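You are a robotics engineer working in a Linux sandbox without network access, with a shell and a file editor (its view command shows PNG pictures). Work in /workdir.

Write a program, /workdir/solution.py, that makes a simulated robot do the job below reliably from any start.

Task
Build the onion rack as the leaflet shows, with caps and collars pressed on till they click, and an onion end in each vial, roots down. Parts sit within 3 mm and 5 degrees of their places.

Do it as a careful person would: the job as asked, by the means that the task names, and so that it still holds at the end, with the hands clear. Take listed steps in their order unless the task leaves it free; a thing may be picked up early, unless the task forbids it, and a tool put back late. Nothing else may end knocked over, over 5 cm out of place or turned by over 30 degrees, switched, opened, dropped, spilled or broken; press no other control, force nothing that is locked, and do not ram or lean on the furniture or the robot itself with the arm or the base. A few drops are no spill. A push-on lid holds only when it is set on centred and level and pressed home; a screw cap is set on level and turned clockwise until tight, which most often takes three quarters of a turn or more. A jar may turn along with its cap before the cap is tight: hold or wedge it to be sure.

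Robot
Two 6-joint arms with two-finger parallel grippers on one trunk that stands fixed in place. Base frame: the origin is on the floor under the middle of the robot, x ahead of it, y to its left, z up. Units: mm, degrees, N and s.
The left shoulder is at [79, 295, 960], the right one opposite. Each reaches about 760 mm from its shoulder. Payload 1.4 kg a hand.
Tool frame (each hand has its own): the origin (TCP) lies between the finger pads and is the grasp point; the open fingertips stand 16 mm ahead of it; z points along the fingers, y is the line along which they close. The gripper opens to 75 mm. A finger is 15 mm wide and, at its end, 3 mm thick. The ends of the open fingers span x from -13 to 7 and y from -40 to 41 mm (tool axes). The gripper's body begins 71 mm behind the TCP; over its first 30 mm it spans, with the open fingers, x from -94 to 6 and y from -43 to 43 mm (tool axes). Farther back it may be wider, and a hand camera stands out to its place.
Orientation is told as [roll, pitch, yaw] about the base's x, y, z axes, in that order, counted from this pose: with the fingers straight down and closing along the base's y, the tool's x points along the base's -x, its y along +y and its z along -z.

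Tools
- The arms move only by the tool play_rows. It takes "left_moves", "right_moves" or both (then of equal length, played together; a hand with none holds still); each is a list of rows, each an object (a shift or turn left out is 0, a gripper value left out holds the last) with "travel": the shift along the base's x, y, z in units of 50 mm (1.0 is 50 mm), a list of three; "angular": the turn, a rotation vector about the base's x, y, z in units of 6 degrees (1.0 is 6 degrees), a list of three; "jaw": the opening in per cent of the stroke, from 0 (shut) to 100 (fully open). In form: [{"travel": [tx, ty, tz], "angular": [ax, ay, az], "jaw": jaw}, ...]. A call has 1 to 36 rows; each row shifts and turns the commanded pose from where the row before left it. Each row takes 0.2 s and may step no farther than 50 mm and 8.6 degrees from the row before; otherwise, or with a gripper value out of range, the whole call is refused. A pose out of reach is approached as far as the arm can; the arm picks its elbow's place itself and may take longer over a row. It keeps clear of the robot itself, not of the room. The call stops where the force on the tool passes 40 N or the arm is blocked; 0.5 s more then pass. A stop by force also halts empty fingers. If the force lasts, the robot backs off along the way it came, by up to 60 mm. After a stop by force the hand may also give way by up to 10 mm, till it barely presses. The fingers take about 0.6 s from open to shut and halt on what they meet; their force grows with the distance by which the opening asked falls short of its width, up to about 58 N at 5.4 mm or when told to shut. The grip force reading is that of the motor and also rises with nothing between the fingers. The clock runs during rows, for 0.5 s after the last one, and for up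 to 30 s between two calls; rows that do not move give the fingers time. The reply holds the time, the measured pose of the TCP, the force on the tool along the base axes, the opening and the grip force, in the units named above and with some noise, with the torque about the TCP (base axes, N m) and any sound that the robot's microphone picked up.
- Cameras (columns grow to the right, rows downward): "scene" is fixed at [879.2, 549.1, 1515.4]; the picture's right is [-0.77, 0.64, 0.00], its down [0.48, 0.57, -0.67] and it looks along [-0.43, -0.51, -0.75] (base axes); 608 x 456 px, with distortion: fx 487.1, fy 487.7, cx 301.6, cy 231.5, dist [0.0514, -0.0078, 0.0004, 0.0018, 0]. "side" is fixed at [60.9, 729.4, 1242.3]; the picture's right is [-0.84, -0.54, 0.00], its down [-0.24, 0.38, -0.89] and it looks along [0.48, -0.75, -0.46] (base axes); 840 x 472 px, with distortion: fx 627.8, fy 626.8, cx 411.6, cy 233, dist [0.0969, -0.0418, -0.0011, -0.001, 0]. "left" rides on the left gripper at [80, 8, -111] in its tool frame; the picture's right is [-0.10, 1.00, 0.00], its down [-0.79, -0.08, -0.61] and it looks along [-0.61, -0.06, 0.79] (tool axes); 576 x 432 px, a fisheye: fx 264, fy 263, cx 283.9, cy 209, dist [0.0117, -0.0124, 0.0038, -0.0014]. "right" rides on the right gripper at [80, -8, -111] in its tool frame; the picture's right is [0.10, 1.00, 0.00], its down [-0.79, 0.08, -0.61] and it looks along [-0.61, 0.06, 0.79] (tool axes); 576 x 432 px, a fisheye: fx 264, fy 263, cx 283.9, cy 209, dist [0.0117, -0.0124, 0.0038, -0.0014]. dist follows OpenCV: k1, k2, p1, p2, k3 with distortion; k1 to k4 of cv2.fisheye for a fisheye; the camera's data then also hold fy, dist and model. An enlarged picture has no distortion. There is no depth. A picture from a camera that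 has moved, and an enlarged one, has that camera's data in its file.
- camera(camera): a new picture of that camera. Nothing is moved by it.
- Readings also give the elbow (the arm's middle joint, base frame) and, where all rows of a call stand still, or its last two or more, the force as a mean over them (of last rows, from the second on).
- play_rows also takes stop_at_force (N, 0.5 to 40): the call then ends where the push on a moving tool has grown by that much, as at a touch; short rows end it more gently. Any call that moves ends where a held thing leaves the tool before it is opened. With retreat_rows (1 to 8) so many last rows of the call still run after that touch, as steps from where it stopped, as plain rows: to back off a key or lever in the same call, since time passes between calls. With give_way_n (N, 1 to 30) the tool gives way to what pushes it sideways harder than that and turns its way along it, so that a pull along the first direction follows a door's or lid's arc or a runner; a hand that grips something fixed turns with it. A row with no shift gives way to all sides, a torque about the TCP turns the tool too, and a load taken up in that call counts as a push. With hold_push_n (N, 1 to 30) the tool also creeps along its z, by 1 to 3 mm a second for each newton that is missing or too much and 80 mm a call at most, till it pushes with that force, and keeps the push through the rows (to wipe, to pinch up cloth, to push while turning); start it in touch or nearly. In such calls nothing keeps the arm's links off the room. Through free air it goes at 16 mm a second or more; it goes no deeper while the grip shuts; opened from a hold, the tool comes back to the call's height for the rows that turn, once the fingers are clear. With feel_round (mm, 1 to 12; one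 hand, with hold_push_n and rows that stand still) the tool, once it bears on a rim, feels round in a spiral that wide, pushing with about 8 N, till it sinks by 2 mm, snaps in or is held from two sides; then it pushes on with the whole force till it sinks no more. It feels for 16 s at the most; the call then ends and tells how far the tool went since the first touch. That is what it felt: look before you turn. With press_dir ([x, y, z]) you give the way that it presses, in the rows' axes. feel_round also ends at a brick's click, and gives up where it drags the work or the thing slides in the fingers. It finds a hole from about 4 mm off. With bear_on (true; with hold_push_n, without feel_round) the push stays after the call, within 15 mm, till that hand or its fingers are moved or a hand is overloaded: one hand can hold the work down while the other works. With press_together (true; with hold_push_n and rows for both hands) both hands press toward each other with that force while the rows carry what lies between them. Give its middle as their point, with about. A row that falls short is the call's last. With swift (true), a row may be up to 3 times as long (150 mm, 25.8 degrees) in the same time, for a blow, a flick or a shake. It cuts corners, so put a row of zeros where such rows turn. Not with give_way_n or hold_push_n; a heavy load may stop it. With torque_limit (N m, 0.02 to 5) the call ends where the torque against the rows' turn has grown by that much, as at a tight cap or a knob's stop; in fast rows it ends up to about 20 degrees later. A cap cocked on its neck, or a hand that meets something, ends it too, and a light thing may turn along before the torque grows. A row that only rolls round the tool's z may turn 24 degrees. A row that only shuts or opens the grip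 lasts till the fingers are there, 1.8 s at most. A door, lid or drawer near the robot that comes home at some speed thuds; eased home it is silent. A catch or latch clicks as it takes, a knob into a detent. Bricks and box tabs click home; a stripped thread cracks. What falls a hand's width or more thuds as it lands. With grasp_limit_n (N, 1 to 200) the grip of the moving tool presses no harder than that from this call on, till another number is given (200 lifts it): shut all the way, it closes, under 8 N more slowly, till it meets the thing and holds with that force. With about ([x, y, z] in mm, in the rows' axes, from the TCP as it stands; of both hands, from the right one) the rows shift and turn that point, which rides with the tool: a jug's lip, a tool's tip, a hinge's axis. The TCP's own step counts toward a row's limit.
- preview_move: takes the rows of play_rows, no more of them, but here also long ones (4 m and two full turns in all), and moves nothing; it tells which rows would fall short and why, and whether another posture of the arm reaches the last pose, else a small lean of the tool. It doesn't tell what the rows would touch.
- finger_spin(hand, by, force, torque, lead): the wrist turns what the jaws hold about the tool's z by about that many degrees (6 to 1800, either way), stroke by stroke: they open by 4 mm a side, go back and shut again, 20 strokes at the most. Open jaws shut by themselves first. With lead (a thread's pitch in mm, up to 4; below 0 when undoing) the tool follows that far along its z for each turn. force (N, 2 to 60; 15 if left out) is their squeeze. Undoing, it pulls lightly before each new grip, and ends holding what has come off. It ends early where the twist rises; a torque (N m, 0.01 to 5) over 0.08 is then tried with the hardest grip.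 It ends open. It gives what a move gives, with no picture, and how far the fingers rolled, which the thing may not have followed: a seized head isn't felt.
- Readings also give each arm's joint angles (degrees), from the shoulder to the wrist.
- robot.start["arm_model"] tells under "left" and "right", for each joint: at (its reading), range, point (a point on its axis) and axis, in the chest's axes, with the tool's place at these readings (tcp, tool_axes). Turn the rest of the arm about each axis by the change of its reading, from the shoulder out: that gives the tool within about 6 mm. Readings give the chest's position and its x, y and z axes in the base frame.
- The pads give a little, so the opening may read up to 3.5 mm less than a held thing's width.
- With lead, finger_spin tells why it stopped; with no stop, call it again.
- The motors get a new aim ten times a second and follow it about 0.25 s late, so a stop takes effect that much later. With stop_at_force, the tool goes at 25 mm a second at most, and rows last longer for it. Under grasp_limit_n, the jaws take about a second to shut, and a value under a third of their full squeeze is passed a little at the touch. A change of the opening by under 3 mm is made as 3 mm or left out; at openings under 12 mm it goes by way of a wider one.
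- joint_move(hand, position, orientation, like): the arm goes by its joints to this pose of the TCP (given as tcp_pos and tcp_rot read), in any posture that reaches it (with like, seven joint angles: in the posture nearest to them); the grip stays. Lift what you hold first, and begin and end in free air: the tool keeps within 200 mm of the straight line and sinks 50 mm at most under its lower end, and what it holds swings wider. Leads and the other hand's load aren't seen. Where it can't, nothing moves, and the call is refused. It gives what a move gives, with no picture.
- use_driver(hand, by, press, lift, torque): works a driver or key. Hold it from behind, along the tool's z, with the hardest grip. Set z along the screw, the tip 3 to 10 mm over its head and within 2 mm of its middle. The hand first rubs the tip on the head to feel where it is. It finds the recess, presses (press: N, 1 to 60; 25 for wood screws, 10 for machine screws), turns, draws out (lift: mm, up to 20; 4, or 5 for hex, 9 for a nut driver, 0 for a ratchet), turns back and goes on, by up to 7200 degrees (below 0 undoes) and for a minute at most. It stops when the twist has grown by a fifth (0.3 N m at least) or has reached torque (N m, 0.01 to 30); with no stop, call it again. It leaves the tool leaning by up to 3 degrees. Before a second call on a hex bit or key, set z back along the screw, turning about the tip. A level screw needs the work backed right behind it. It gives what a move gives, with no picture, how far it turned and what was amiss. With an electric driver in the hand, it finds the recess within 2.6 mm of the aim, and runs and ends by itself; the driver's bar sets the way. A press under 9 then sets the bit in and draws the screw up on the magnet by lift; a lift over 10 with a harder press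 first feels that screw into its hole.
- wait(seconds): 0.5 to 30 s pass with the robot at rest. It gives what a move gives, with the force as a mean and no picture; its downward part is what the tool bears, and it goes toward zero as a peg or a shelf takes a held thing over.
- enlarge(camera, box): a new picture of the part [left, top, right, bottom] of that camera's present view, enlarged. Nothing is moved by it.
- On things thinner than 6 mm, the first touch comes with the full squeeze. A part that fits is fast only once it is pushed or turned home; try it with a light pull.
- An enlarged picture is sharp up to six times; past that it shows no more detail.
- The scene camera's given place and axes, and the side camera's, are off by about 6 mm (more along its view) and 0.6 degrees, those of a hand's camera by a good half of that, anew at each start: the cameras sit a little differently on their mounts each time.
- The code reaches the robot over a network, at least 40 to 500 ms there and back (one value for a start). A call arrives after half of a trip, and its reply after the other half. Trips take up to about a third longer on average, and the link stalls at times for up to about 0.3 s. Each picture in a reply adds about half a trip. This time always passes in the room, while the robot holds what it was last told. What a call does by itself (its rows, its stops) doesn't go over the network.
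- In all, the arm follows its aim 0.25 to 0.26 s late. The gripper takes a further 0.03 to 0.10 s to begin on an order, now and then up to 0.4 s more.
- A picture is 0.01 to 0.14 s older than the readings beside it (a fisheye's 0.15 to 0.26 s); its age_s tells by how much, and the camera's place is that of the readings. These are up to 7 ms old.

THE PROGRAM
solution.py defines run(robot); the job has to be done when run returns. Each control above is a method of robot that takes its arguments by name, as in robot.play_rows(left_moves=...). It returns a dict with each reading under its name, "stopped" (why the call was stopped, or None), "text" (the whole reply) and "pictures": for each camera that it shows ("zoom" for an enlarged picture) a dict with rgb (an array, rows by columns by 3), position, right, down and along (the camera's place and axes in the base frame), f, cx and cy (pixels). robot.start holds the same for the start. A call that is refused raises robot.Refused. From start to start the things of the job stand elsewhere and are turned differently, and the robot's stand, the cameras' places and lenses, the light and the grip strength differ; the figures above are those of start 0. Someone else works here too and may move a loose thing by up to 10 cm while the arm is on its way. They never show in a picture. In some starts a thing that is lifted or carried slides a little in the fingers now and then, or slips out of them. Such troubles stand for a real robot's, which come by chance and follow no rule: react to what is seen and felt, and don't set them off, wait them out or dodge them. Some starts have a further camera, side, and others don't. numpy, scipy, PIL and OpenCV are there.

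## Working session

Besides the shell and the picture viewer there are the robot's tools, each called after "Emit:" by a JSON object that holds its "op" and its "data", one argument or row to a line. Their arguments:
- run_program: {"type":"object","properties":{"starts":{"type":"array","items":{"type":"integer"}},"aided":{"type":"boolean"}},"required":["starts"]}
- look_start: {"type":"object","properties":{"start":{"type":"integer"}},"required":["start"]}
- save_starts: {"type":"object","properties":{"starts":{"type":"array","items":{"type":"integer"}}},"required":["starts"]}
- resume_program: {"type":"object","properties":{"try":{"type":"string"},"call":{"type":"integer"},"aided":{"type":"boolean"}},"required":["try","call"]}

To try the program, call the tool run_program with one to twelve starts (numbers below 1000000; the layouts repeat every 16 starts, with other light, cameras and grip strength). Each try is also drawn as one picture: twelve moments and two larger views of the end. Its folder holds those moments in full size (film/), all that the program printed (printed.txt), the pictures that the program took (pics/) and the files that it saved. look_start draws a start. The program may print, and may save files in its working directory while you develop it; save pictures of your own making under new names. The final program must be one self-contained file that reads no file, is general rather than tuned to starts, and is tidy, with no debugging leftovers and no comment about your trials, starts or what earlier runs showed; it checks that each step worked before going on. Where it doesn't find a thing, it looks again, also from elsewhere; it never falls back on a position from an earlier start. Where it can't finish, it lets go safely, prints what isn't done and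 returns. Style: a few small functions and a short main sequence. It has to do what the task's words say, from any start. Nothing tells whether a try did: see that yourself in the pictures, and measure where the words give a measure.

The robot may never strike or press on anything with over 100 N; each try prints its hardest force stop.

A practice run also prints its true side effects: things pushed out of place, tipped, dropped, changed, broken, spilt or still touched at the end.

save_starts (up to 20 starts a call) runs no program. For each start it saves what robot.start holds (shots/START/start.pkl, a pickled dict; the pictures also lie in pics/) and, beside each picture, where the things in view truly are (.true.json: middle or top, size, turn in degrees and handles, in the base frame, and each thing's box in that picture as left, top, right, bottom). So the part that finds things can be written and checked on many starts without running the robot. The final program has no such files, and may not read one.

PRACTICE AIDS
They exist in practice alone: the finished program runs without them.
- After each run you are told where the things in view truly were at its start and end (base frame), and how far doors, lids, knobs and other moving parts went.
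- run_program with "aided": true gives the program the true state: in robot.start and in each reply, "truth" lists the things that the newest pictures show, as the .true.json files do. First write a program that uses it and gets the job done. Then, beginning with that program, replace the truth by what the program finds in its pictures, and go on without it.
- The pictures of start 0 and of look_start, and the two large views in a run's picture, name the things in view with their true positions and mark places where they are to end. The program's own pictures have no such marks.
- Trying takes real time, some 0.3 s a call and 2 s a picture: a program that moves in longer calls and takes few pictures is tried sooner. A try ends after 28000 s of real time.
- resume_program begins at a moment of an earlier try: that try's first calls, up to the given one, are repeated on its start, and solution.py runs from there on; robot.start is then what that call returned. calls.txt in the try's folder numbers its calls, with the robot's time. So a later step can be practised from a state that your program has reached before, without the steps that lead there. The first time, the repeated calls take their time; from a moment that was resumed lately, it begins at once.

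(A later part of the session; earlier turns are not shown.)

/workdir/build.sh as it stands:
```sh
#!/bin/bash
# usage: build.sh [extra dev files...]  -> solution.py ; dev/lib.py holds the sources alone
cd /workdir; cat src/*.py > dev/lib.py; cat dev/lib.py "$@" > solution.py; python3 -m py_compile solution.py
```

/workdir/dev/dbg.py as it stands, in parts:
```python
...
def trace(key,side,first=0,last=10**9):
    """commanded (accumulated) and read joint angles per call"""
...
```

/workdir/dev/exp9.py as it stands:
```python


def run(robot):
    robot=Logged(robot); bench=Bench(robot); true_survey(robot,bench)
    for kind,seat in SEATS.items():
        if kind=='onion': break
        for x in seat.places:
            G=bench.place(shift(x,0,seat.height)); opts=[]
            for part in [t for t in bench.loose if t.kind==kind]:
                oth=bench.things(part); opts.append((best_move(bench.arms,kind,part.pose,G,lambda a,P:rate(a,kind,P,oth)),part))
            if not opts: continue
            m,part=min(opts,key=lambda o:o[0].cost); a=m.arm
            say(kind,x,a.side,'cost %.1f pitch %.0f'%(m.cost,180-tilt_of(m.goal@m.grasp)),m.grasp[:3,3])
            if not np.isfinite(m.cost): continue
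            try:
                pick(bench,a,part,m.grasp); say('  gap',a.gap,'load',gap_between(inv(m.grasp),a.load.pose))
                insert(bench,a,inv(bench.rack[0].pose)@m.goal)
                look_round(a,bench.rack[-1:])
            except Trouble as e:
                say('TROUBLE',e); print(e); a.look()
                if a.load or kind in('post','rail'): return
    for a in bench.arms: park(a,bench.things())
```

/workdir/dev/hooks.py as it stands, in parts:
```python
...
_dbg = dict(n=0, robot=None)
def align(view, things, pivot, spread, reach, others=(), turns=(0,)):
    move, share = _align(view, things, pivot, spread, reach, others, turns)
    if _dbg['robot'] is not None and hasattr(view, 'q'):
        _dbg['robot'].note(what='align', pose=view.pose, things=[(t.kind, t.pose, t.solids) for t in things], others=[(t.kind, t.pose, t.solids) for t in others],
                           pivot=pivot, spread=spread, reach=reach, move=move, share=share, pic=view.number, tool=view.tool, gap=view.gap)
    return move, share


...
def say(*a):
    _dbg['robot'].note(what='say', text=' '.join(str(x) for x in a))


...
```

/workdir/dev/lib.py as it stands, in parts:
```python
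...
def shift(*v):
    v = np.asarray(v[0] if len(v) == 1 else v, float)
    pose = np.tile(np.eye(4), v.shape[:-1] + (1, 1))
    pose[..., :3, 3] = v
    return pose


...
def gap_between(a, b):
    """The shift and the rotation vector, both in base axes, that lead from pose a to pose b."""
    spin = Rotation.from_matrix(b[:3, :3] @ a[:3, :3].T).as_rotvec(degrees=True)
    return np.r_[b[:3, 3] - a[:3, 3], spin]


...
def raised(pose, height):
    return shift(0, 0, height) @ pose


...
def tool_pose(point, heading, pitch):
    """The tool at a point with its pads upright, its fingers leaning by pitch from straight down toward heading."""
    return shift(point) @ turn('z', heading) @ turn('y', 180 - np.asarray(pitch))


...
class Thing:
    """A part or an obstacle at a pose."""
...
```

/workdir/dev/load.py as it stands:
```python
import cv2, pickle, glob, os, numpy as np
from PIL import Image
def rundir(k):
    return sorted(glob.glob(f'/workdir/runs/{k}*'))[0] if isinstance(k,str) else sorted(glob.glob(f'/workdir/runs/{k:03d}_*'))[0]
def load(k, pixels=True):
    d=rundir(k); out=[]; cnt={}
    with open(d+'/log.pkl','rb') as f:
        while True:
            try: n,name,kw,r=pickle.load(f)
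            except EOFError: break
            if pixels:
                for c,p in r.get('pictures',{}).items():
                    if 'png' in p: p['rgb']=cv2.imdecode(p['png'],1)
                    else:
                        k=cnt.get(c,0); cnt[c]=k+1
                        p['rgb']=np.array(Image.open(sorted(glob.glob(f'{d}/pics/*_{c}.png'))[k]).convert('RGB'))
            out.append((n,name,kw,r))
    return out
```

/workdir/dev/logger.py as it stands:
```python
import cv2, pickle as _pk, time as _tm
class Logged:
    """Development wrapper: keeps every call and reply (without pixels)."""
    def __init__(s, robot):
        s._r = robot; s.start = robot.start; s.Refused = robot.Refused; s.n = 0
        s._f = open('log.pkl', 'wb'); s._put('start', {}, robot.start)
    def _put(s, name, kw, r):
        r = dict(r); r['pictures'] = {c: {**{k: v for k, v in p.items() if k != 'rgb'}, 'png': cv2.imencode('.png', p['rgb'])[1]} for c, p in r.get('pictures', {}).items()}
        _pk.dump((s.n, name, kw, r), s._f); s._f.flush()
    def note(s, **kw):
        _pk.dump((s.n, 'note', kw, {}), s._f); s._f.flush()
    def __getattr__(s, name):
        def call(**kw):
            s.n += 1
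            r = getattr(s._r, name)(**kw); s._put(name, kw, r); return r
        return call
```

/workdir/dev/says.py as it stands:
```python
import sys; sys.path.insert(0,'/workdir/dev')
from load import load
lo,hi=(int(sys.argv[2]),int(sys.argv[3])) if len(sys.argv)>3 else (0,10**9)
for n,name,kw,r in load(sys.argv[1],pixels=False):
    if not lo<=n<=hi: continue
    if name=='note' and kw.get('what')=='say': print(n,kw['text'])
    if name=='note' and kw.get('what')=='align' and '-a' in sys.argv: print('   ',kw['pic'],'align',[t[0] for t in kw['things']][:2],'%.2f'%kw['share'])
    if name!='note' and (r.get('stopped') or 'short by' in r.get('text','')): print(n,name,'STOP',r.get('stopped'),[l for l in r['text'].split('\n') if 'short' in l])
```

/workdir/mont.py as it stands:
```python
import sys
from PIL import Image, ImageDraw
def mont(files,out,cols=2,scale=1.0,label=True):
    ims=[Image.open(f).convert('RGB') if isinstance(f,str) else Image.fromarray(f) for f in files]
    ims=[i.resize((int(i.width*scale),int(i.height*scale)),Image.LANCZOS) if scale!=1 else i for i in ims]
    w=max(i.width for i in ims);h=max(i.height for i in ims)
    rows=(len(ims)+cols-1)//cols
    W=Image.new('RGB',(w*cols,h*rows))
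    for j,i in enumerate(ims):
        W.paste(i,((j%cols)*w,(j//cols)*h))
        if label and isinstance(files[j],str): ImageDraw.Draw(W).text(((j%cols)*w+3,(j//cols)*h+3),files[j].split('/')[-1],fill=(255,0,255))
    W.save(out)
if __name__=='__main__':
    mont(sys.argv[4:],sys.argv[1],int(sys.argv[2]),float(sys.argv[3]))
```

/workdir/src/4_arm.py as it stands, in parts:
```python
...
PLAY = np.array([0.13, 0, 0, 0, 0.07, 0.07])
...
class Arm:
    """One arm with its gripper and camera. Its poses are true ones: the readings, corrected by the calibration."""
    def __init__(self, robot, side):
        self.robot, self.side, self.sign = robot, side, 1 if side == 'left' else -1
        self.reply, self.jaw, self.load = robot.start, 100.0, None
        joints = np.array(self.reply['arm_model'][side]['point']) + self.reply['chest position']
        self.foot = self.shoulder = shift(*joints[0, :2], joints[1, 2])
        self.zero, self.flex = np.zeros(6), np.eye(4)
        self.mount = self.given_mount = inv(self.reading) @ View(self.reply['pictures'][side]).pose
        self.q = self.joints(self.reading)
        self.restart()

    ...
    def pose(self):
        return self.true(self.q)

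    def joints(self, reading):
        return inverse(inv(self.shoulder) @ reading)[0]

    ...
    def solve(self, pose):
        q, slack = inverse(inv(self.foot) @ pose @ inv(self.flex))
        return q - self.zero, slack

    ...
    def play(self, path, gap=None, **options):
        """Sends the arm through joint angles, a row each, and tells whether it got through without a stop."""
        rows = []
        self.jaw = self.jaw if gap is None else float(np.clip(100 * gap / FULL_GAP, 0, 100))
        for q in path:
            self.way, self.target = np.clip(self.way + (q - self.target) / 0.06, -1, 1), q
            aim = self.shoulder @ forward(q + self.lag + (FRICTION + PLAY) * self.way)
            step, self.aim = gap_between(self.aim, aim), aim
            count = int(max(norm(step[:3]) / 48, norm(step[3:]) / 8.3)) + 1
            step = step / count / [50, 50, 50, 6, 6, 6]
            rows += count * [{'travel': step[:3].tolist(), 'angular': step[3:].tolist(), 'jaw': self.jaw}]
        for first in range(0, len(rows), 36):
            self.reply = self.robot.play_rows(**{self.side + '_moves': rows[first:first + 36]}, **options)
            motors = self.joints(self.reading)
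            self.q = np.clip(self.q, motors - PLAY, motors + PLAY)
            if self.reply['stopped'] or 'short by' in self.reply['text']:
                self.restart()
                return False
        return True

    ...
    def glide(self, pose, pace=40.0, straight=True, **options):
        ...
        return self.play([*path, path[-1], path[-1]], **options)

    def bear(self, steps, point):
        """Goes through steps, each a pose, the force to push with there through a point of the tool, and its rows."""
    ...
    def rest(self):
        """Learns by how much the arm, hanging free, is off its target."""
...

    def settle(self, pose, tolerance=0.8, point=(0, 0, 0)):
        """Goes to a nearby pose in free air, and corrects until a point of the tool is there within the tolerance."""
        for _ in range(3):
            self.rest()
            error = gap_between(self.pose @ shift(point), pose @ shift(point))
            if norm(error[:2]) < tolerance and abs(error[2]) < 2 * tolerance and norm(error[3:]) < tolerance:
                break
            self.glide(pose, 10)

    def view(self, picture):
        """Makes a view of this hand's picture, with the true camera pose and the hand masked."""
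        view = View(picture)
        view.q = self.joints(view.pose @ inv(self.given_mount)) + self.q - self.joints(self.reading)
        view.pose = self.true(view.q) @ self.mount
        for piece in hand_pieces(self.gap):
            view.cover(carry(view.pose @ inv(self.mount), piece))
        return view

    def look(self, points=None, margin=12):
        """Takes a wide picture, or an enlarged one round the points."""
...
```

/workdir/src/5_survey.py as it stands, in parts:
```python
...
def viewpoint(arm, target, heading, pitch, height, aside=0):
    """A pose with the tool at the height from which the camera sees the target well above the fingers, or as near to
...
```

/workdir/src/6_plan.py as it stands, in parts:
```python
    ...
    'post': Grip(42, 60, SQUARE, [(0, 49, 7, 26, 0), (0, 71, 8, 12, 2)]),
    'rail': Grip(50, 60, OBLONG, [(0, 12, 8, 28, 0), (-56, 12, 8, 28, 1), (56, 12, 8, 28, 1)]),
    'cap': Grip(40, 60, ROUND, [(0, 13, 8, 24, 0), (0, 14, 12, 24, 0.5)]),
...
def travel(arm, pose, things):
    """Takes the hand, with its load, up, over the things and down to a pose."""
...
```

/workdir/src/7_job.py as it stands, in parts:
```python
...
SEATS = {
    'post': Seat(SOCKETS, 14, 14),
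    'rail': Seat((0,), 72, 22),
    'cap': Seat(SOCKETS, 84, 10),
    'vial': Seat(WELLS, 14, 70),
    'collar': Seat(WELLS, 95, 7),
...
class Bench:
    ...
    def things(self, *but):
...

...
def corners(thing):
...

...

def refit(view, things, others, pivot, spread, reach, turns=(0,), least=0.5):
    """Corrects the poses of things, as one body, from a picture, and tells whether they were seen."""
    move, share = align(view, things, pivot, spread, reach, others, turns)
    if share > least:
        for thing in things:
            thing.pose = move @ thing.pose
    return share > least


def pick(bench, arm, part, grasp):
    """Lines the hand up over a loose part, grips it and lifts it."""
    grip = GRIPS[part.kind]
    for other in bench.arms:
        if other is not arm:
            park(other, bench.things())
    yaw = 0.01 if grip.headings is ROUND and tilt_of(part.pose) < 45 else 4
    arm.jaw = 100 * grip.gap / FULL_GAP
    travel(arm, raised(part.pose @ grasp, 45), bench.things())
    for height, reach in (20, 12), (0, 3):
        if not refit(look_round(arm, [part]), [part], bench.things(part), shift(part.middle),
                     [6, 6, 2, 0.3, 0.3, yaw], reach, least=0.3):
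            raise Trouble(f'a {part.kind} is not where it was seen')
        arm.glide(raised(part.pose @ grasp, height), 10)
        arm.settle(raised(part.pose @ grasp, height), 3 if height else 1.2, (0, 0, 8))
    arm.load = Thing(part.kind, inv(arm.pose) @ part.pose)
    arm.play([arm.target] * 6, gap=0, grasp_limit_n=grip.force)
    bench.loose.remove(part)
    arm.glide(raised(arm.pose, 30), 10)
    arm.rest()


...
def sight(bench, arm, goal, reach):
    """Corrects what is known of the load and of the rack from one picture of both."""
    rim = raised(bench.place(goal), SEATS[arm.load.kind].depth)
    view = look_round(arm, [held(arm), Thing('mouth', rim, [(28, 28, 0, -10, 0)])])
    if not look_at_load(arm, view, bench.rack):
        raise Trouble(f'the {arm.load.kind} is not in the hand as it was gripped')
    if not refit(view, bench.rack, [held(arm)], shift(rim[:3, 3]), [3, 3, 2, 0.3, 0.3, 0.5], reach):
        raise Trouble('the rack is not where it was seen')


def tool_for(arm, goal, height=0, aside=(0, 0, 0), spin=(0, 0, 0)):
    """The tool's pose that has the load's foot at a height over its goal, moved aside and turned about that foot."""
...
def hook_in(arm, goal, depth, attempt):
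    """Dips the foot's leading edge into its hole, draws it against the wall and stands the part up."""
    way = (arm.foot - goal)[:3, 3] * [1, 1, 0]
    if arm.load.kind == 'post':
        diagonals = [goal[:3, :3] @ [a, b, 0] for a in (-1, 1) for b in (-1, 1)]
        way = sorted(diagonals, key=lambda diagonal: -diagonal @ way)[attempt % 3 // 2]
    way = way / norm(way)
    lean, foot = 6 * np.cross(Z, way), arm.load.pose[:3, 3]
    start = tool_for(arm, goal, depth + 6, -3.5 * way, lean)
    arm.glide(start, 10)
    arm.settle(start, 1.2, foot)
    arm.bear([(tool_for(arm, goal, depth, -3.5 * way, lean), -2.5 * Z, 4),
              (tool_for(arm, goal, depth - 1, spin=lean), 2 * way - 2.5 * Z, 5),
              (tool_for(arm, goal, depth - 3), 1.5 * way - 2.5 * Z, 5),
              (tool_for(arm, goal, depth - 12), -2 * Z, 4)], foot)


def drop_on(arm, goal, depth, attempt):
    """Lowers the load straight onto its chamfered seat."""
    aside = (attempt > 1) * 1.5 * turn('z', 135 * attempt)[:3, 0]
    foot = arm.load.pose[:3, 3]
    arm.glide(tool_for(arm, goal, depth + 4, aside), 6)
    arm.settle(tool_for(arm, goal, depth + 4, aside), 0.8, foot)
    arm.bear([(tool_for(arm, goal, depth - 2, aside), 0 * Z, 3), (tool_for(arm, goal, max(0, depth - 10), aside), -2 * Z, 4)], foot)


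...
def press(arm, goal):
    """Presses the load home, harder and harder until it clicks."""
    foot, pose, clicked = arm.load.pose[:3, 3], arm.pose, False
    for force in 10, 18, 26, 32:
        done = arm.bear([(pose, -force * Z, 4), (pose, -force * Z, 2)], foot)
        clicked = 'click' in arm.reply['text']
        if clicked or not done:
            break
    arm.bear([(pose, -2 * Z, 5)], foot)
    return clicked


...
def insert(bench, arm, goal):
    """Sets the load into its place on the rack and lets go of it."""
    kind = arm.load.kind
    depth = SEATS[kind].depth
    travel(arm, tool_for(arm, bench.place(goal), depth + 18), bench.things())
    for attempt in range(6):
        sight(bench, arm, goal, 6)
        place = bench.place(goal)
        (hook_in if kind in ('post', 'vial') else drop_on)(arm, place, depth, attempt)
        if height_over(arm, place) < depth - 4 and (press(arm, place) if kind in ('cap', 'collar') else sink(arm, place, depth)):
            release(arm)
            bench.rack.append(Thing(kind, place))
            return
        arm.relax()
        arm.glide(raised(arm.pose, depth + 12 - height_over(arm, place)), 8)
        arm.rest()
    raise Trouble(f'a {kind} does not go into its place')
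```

View /tmp/m1.png

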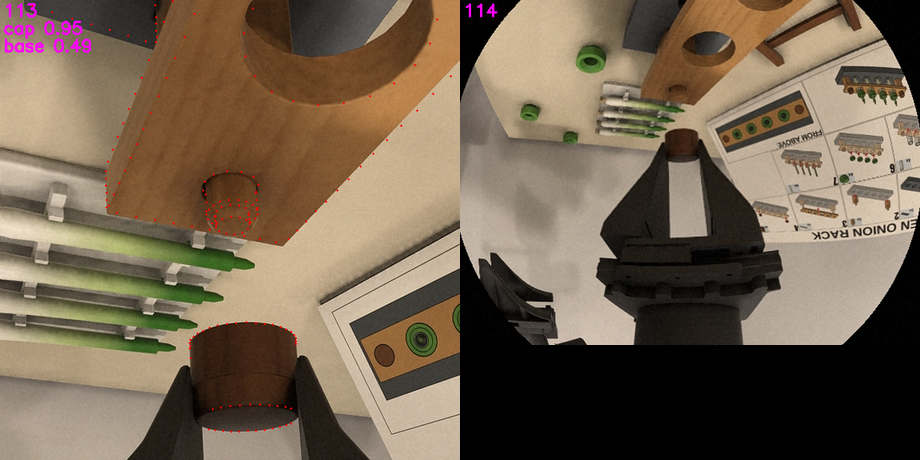

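```bash
cd /workdir/dev && cat > t10.py <<'EOF'
from dbg import *
def plot(series,W=620,H=300,title=''):
    im=np.full((H,W,3),255,np.uint8)
    for y in np.arange(-2,2.1,.5): cv2.line(im,(0,int(H/2-y*H/4.4)),(W,int(H/2-y*H/4.4)),(200,200,200) if y else (0,0,0))
    for x,y,c in series: cv2.circle(im,(int(x*W),int(H/2-y*H/4.4)),2,c,-1)
    cv2.putText(im,title,(4,14),0,.45,(0,0,0)); return im
ims=[]
for key in sys.argv[1:]:
  for side in('left','right'):
    R=[x for x in trace(key,side) if x[1] is not None]; S=[[] for j in range(6)]
    for i in range(1,len(R)):
        n,path,q,r,kw=R[i]; e=path[-1]-q; prev=np.vstack([R[i-1][1][-1:],path]); dq=q-R[i-1][2]
        for j in range(6):
            d=np.diff(prev[:,j]); d=d[np.abs(d)>.01]
            if not len(d): continue
            s=np.sign(d[-1]); k=len(d)
            while k and np.sign(d[k-1])==s: k-=1
            run=abs(d[k:].sum()); moved=abs(dq[j])>.15 and (run>2.5 or k==0)
            if moved: S[j].append((i/len(R),e[j],((255,0,0) if s>0 else (0,0,255)) if abs(dq[j])>1.5 else ((255,160,0) if s>0 else (0,200,200))))
    ims+=[plot(S[j],300,190,'%s %s J%d'%(key[-2:],side,j+1)) for j in range(6)]
mont(ims,'/tmp/m1.png',6,1)
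EOF
python3 t10.py 013_start22 013_start17 013_start19 012_start17
```

```text
(no output)
```

View /tmp/m1.png

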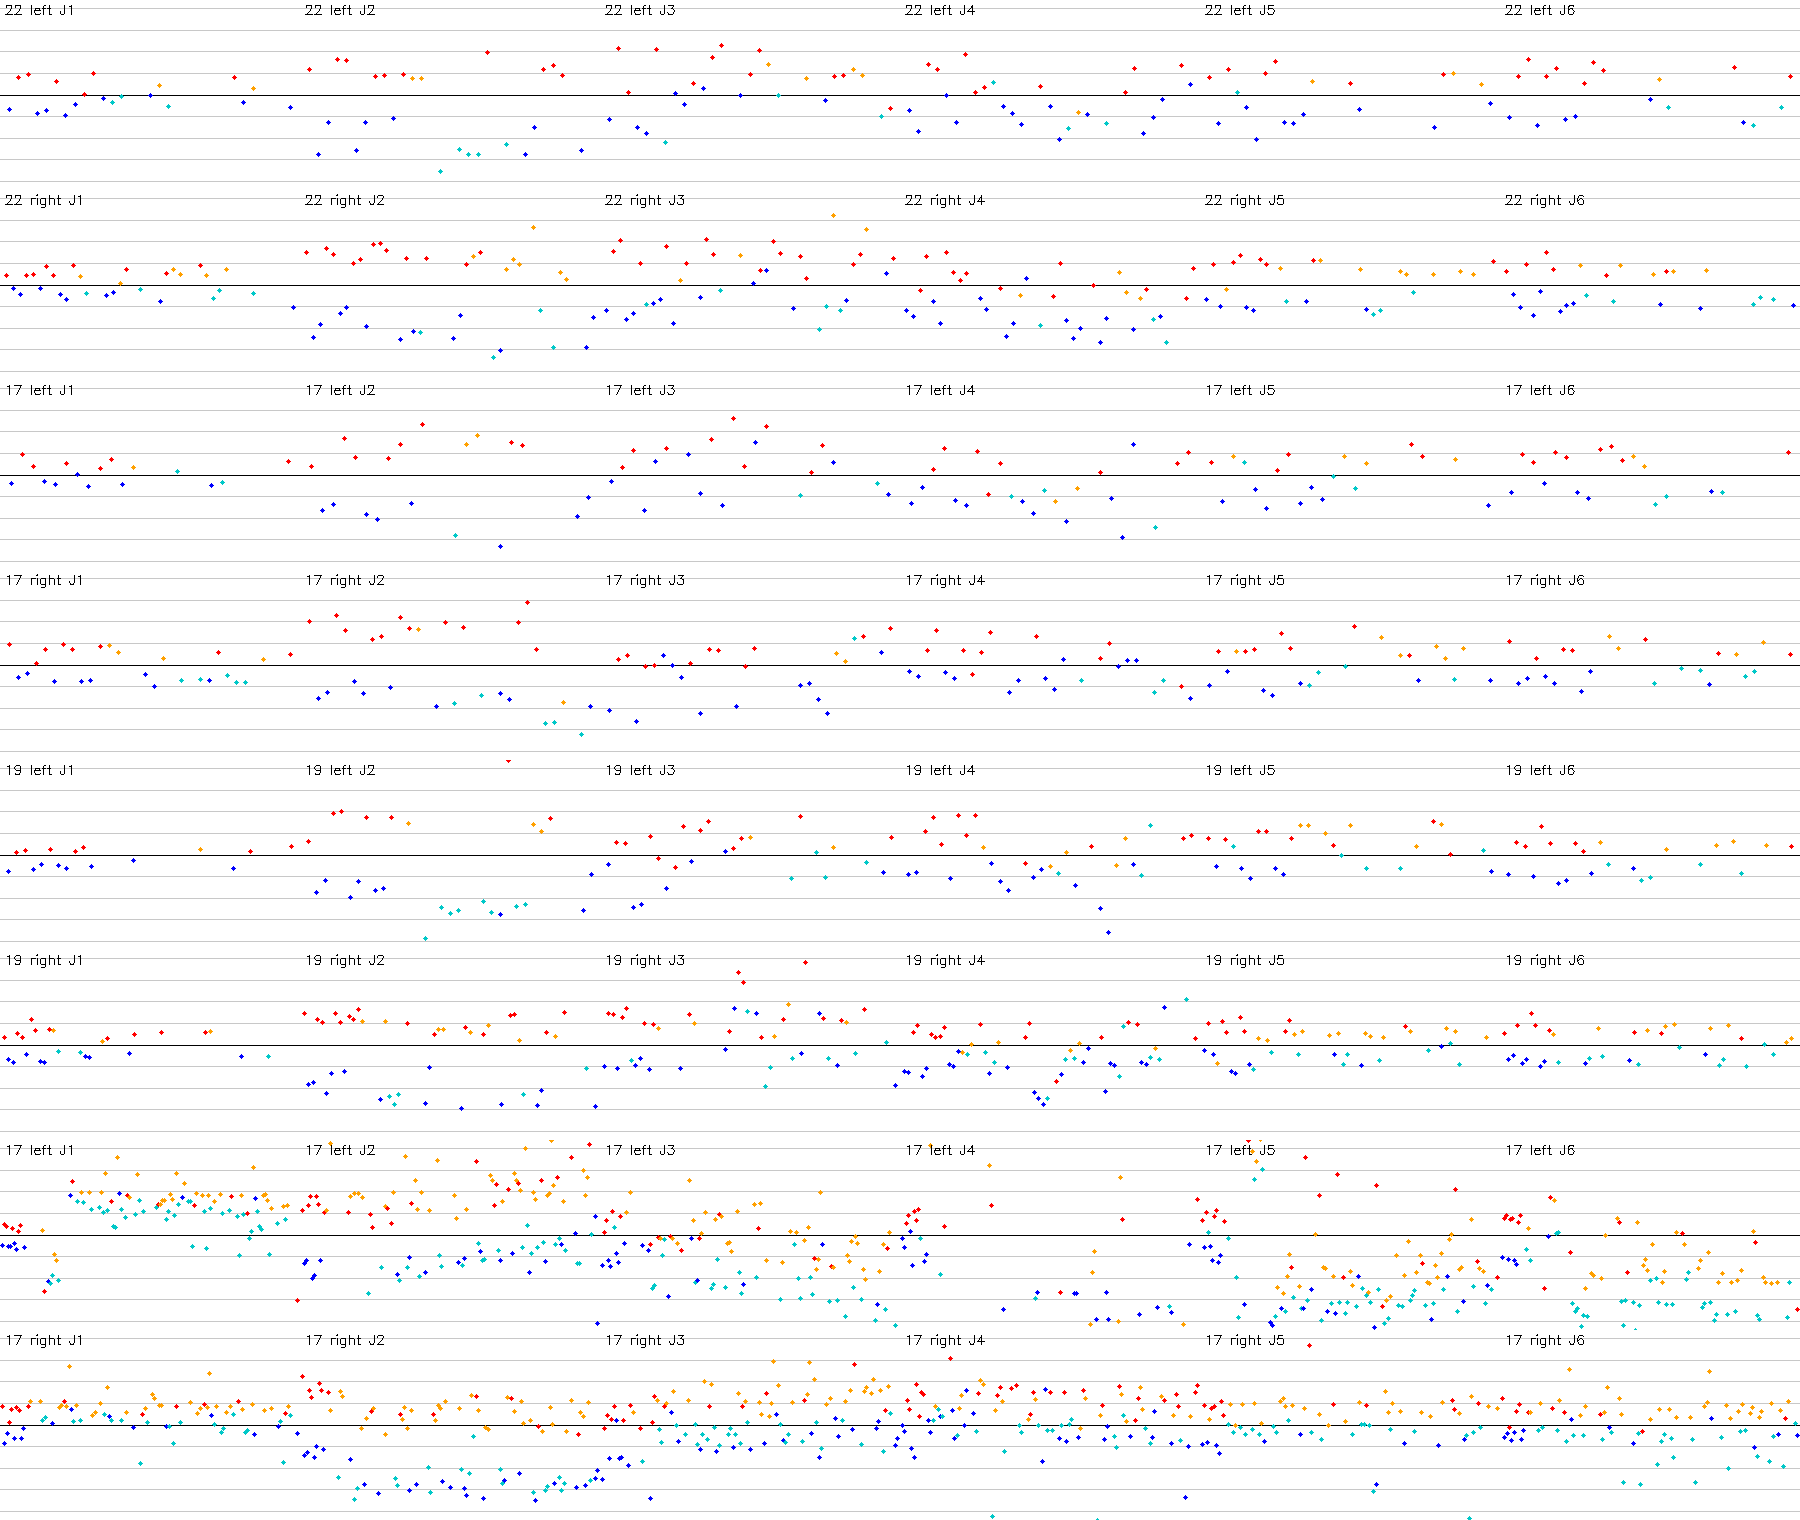

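```bash
cd /workdir && cat dev/exp5.py dev/exp6.py | head -40; cat > dev/exp10.py <<'EOF'


def run(robot):
    global FRICTION, PLAY
    robot=Logged(robot); _dbg['robot']=robot; a=Arm(robot,'left'); rng=np.random.default_rng(0); F0=FRICTION.copy(); P0=PLAY.copy()
    P=tool_pose([520,120,900],-20,30); a.glide(P,straight=False)
    FRICTION=F0*0; PLAY=P0*0; A=np.array([.25,.8,.45,.35,.4,.4])
    for name,amp,end,n,rep in [('a',2,.6,6,1),('b',3,.7,8,1),('c',1.6,.7,4,2),('d',2,.5,10,1),('e',4,1,8,1)]:
        E=[]
        for k in range(10):
            T=shift(rng.uniform(-4,4,3))@P; q=a.solve(T)[0]
            sh=np.repeat(np.linspace(amp,end,n)*(-1)**np.arange(n),rep)
            a.play([*(q+s*A for s in sh),q,q]); E.append(np.r_[q-a.q,gap_between(T,a.pose)[:3]])
        E=np.array(E); say(name,'mean',np.round(E.mean(0),2).tolist(),'sd',np.round(E.std(0),2).tolist())
    FRICTION=F0; PLAY=P0; E=[]
    for k in range(10):
        T=shift(rng.uniform(-4,4,3))@P; a.glide(T,10); E.append(np.r_[a.target-a.q,gap_between(T,a.pose)[:3]])
    E=np.array(E); say('ff','mean',np.round(E.mean(0),2).tolist(),'sd',np.round(E.std(0),2).tolist())
EOF
./build.sh dev/logger.py dev/hooks.py dev/exp10.py
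```

```text
def run(robot):
    robot=Logged(robot)
    a=Arm(robot,'left'); P=tool_pose([450,120,900],-25,30); g=a.solve(P)[0]
    way=np.array([1,1,1,-1,1,1.])
    def hold(n): a.play([a.target]*n)
    robot.note(what='creep'); a.glide(P)
    for n in(1,1,1,5,15): hold(n)
    robot.note(what='slow ramp'); a.play([g-way*2.5]*4+[g-way*s for s in np.linspace(2.5,0,16)])
    for n in(1,1,10): hold(n)
    robot.note(what='small steps')
    for k in range(1,6): a.play([g+way*.1*k])
    robot.note(what='reverse steps')
    for k in range(1,9): a.play([g+way*(.5-.25*k)])
    for rep in range(3):
        robot.note(what='dither'); g=g+[.2,-.3,.25,.4,-.2,.1]
        amp=np.linspace(1.8,.3,14)
        a.play([g+FRICTION*s*(-1)**i for i,s in enumerate(amp) for _ in range(2)]+[g,g]); hold(3)
    for rep in range(3):
        robot.note(what='fast dither'); g=g+[.2,-.3,.25,.4,-.2,.1]
        amp=np.linspace(2.5,.3,14)
        a.play([g+FRICTION*s*(-1)**i for i,s in enumerate(amp)]+[g,g]); hold(3)
    for rep in range(3):
        robot.note(what='slow ramp'); g=g+[.2,-.3,.25,.4,-.2,.1]
        a.play([g-way*2.5]*3+[g-way*s for s in np.linspace(2.5,0,12)]+[g,g])


def run(robot):
    robot=Logged(robot)
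    a=Arm(robot,'left'); park(Arm(robot,'right'))
    base,_=calibrate(a)
    robot.note(what='cal',side=a.side,zero=a.zero,flex=a.flex,mount=a.mount,foot=a.foot,base=base)
    P=viewpoint(a,base[:3,3]+[0,40,28],-20,20,860); g=a.solve(P)[0]
    way=np.array([1,1,1,-1,1,1.])
    a.glide(P); a.play([g-way*2.5]*4+[g-way*s for s in np.linspace(2.5,1,6)])
    box=[124,0,444,320]
    for s in list(np.arange(-1,.6,.15))+list(np.arange(.25,-2.3,-.25)):
        a.play([g+way*s]*2); robot.enlarge(camera='left',box=box)
    robot.note(what='tiny')
```

Emit:
{"op": "run_program", "data": {
  "starts": [17,24],
  "aided": true
}}

```text
start 17: the program ran to its end; ended at 180 s after 61 calls; force stops 0; side effects: none; picture: runs/014_start17/film.png
truly, at the start (base frame, mm): slate base middle [424.0, -92.0, 754.0], turned -92.0 degrees; square post middle [339.0, 47.0, 780.0], turned 41.0 degrees; square post middle [731.0, 237.0, 780.0], turned -31.0 degrees; vial rail middle [573.0, -65.0, 758.0], turned -83.0 degrees; growing vial middle [282.0, 286.0, 784.0], turned 29.0 degrees; green onion end middle [451.0, -314.0, 759.0], turned -70.0 degrees; growing vial middle [375.0, 159.0, 784.0], turned -76.0 degrees; green onion end middle [465.0, -352.0, 759.0], turned -70.0 degrees; growing vial middle [310.0, 207.0, 784.0], turned -111.0 degrees; green onion end middle [479.0, -390.0, 759.0], turned -70.0 degrees; growing vial middle [465.0, 192.0, 784.0], turned -117.0 degrees; green onion end middle [492.0, -427.0, 759.0], turned -70.0 degrees; post cap middle [500.0, 96.0, 749.0], turned 82.0 degrees; post cap middle [592.0, 151.0, 749.0], turned -53.0 degrees; vial collar middle [476.0, -536.0, 749.0], turned 23.0 degrees; vial collar middle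 [603.0, -313.0, 749.0], turned -73.0 degrees
truly, at the end (base frame, mm): slate base middle [424.0, -92.0, 754.0], turned -92.0 degrees; square post middle [339.0, 47.0, 780.0], turned 41.0 degrees; square post middle [731.0, 237.0, 780.0], turned -31.0 degrees; vial rail middle [573.0, -65.0, 758.0], turned -83.0 degrees; growing vial middle [282.0, 286.0, 784.0], turned 29.0 degrees; green onion end middle [451.0, -314.0, 759.0], turned -70.0 degrees; growing vial middle [375.0, 159.0, 784.0], turned -76.0 degrees; green onion end middle [465.0, -352.0, 759.0], turned -70.0 degrees; growing vial middle [310.0, 207.0, 784.0], turned -111.0 degrees; green onion end middle [479.0, -390.0, 759.0], turned -70.0 degrees; growing vial middle [465.0, 192.0, 784.0], turned -117.0 degrees; green onion end middle [492.0, -427.0, 759.0], turned -70.0 degrees; post cap middle [500.0, 96.0, 749.0], turned 82.0 degrees; post cap middle [592.0, 151.0, 749.0], turned -53.0 degrees; vial collar middle [476.0, -536.0, 749.0], turned 23.0 degrees; vial collar middle [603.0, -313.0, 749.0], turned -73.0 degrees

start 24: the program ran to its end; ended at 172 s after 61 calls; force stops 0; side effects: none; picture: runs/014_start24/film.png
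truly, at the start (base frame, mm): slate base middle [515.0, -61.0, 754.0], turned -89.0 degrees; square post middle [428.0, 24.0, 780.0], turned -13.0 degrees; square post middle [401.0, 107.0, 780.0], turned -15.0 degrees; vial rail middle [617.0, -98.0, 758.0], turned -91.0 degrees; growing vial middle [351.0, 302.0, 784.0], turned 76.0 degrees; green onion end middle [580.0, -302.0, 759.0], turned -90.0 degrees; growing vial middle [339.0, 146.0, 784.0], turned -111.0 degrees; green onion end middle [581.0, -342.0, 759.0], turned -90.0 degrees; growing vial middle [555.0, 261.0, 784.0], turned 97.0 degrees; green onion end middle [581.0, -382.0, 759.0], turned -90.0 degrees; growing vial middle [438.0, 207.0, 784.0], turned 148.0 degrees; green onion end middle [582.0, -422.0, 759.0], turned -90.0 degrees; post cap middle [531.0, 169.0, 749.0], turned -61.0 degrees; post cap middle [592.0, 107.0, 749.0], turned 100.0 degrees; vial collar middle [428.0, -108.0, 749.0], turned 73.0 degrees; vial collar middle [423.0, -204.0, 749.0], turned 104.0 degrees
truly, at the end (base frame, mm): slate base middle [515.0, -61.0, 754.0], turned -89.0 degrees; square post middle [428.0, 24.0, 780.0], turned -13.0 degrees; square post middle [401.0, 107.0, 780.0], turned -15.0 degrees; vial rail middle [617.0, -98.0, 758.0], turned -91.0 degrees; growing vial middle [351.0, 302.0, 784.0], turned 76.0 degrees; green onion end middle [580.0, -302.0, 759.0], turned -90.0 degrees; growing vial middle [339.0, 146.0, 784.0], turned -111.0 degrees; green onion end middle [581.0, -342.0, 759.0], turned -90.0 degrees; growing vial middle [555.0, 261.0, 784.0], turned 97.0 degrees; green onion end middle [581.0, -382.0, 759.0], turned -90.0 degrees; growing vial middle [438.0, 207.0, 784.0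], turned 148.0 degrees; green onion end middle [582.0, -422.0, 759.0], turned -90.0 degrees; post cap middle [531.0, 169.0, 749.0], turned -61.0 degrees; post cap middle [592.0, 107.0, 749.0], turned 100.0 degrees; vial collar middle [428.0, -108.0, 749.0], turned 73.0 degrees; vial collar middle [423.0, -204.0, 749.0], turned 104.0 degrees
```

```bash
cd /workdir/dev && for s in 17 24; do python3 says.py 014_start$s; done
```

```text
11 a mean [0.0, -0.23, -0.12, 0.09, 0.01, -0.02, -0.46, 0.13, -2.46] sd [0.05, 0.19, 0.32, 0.18, 0.08, 0.1, 0.95, 0.6, 1.85]
21 b mean [0.0, -0.05, -0.26, 0.16, 0.03, -0.02, -0.68, 0.19, -1.69] sd [0.09, 0.23, 0.49, 0.28, 0.11, 0.09, 1.15, 0.89, 1.3]
31 c mean [0.0, -0.22, -0.3, 0.14, 0.02, 0.14, -1.1, 0.22, -3.28] sd [0.07, 0.2, 0.29, 0.14, 0.1, 0.14, 1.19, 0.69, 1.37]
41 d mean [0.09, -0.07, -0.45, 0.37, -0.13, 0.11, -0.92, -0.14, -2.63] sd [0.04, 0.21, 0.22, 0.15, 0.05, 0.1, 0.71, 0.46, 1.31]
51 e mean [0.04, -0.13, -0.36, 0.44, -0.12, 0.3, -0.22, -0.2, -2.55] sd [0.09, 0.2, 0.33, 0.26, 0.1, 0.13, 1.07, 0.52, 1.14]
61 ff mean [0.16, -0.31, -0.47, 0.4, -0.34, 0.35, -1.23, -0.25, -4.73] sd [0.09, 0.41, 0.33, 0.28, 0.17, 0.07, 0.89, 0.92, 2.78]
11 a mean [-0.01, -0.14, -0.28, 0.18, 0.08, 0.06, -0.83, 0.08, -2.5] sd [0.07, 0.17, 0.22, 0.14, 0.1, 0.06, 0.71, 0.57, 1.49]
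21 b mean [0.01, -0.0, -0.46, 0.18, 0.07, 0.07, -1.56, 0.24, -2.38] sd [0.07, 0.1, 0.2, 0.14, 0.07, 0.07, 0.64, 0.6, 0.72]
31 c mean [0.02, -0.17, -0.51, 0.34, -0.06, 0.17, -1.25, 0.33, -3.81] sd [0.04, 0.1, 0.15, 0.06, 0.15, 0.09, 0.79, 0.45, 0.76]
41 d mean [0.03, -0.14, -0.43, 0.34, -0.02, 0.21, -1.0, -0.03, -3.11] sd [0.06, 0.13, 0.21, 0.2, 0.13, 0.11, 0.52, 0.33, 0.81]
51 e mean [0.11, -0.15, -0.21, 0.24, -0.06, 0.4, -0.62, -0.95, -2.11] sd [0.04, 0.11, 0.2, 0.15, 0.1, 0.09, 0.66, 0.36, 1.03]
61 ff mean [0.16, -0.18, -0.46, 0.3, -0.24, 0.48, -1.56, -0.55, -3.74] sd [0.14, 0.34, 0.22, 0.18, 0.13, 0.14, 0.89, 0.91, 2.25]
```

```bash
cd /workdir
python3 - <<'EOF'
p='src/4_arm.py'; s=open(p).read()
a=s.index("    def settle("); b=s.index("    def view(")
s=s[:a]+'''    def descend(self, pose, heights):
        """Comes down over a pose through free air by stages, each of which corrects the error of the one before."""
        for height in heights:
            self.rest()
            self.glide(raised(pose, height), 10)

'''+s[b:]
s=s.replace("self.reply, self.jaw, self.load = robot.start, 100.0, None","self.reply, self.jaw, self.load, self.clicks = robot.start, 100.0, None, 0")
s=s.replace("            motors = self.joints(self.reading)\n","            self.clicks += any(word in str(self.reply.get('heard')) for word in ('snap', 'click'))\n            motors = self.joints(self.reading)\n")
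open(p,'w').write(s)

p='src/6_plan.py'; s=open(p).read()
s=s.replace("[(0, 12, 8, 28, 0), (-56, 12, 8, 28, 1), (56, 12, 8, 28, 1)]","[(0, 12, 7, 25, 0), (-56, 12, 7, 25, 1), (56, 12, 7, 25, 1)]")
open(p,'w').write(s)

p='src/7_job.py'; s=open(p).read()
a=s.index("def refit("); b=s.index("def pick(")
s=s[:a]+'''def refit(view, things, others, pivot, spread, reach, turns=(0,), least=0.5):
    """Corrects the poses of things, as one body, from a picture, and tells whether they were seen."""
    move, share = align(view, things, pivot, spread, reach, others, turns)
    if share < 0.8:
        moved = [Thing(thing.kind, move @ thing.pose, thing.solids) for thing in things]
        again, better = align(view, moved, move @ pivot, spread, reach, others)
        move, share = (again @ move, better) if better > share else (move, share)
    if share > least:
        for thing in things:
            thing.pose = move @ thing.pose
    return share > least


'''+s[b:]
s=s.replace('''    for height, reach in (20, 12), (0, 3):
''','''    for heights, reach in ([22], 12), ([9, 0], 3):
''')
s=s.replace('''        arm.glide(raised(part.pose @ grasp, height), 10)
        arm.settle(raised(part.pose @ grasp, height), 3 if height else 1.2, (0, 0, 8))
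''','''        arm.descend(part.pose @ grasp, heights)
''')
s=s.replace('''    lean, foot = 6 * np.cross(Z, way), arm.load.pose[:3, 3]
    start = tool_for(arm, goal, depth + 6, -3.5 * way, lean)
    arm.glide(start, 10)
    arm.settle(start, 1.2, foot)
    arm.bear([(tool_for(arm, goal, depth, -3.5 * way, lean), -2.5 * Z, 4),
              (tool_for(arm, goal, depth - 1, spin=lean), 2 * way - 2.5 * Z, 5),
              (tool_for(arm, goal, depth - 3), 1.5 * way - 2.5 * Z, 5),
              (tool_for(arm, goal, depth - 12), -2 * Z, 4)], foot)
''','''    lean = 8 * np.cross(Z, way)
    start = tool_for(arm, goal, depth, -7 * way, lean)
    arm.descend(start, [13, 7])
    arm.rest()
    arm.bear([(start, -2 * Z, 4), (tool_for(arm, goal, depth - 1, spin=lean), 2 * way - 2.5 * Z, 6),
              (tool_for(arm, goal, depth - 3), 1.5 * way - 2.5 * Z, 5),
              (tool_for(arm, goal, depth - 12), -2 * Z, 4)], arm.load.pose[:3, 3])
''')
s=s.replace('''    foot = arm.load.pose[:3, 3]
    arm.glide(tool_for(arm, goal, depth + 4, aside), 6)
    arm.settle(tool_for(arm, goal, depth + 4, aside), 0.8, foot)
    arm.bear([(tool_for(arm, goal, depth - 2, aside), 0 * Z, 3), (tool_for(arm, goal, max(0, depth - 10), aside), -2 * Z, 4)], foot)
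''','''    arm.descend(tool_for(arm, goal, depth, aside), [10, 4.5])
    arm.rest()
    arm.bear([(tool_for(arm, goal, depth - 3, aside), 0 * Z, 3), (tool_for(arm, goal, max(0, depth - 10), aside), -2 * Z, 4)],
             arm.load.pose[:3, 3])
''')
s=s.replace('''    foot, pose, clicked = arm.load.pose[:3, 3], arm.pose, False
    for force in 10, 18, 26, 32:
        done = arm.bear([(pose, -force * Z, 4), (pose, -force * Z, 2)], foot)
        clicked = 'click' in arm.reply['text']
        if clicked or not done:
            break
    arm.bear([(pose, -2 * Z, 5)], foot)
    return clicked
''','''    foot, pose = arm.load.pose[:3, 3], arm.pose
    for force in 12, 19, 26, 32:
        if arm.clicks or not arm.bear([(pose, -force * Z, 4), (pose, -force * Z, 2)], foot):
            break
    arm.bear([(pose, -2 * Z, 5)], foot)
    return arm.clicks > 0
''')
s=s.replace("    for attempt in range(6):\n        sight(bench, arm, goal, 6)","    arm.clicks = 0\n    for attempt in range(6):\n        sight(bench, arm, goal, 4 if attempt else 10)")
s=s.replace("[3, 3, 2, 0.3, 0.3, 0.5], reach)","[4, 4, 3, 0.5, 0.5, 1], reach)")
s=s.replace("depth + 12 - height_over","depth + 17 - height_over")
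open(p,'w').write(s)
p='dev/exp9.py'; s=open(p).read()
s=s.replace("    for kind,seat in SEATS.items():","""    a=bench.arms[1]; on=[t for t in bench.loose if t.kind=='onion']
    for h,p,z in((0,25,830),(50,45,830)):
        P=viewpoint(a,on[1].middle,h,p,z); travel(a,P,bench.things()); v=a.look(np.vstack([corners(t) for t in on[:3]])); refit(v,on,[],shift(on[1].middle),[5,5,2,.3,.3,3],10)
    for kind,seat in SEATS.items():""")
open(p,'w').write(s)
EOF
./build.sh dev/logger.py dev/hooks.py dev/exp9.py
```

```text
(no output)
```

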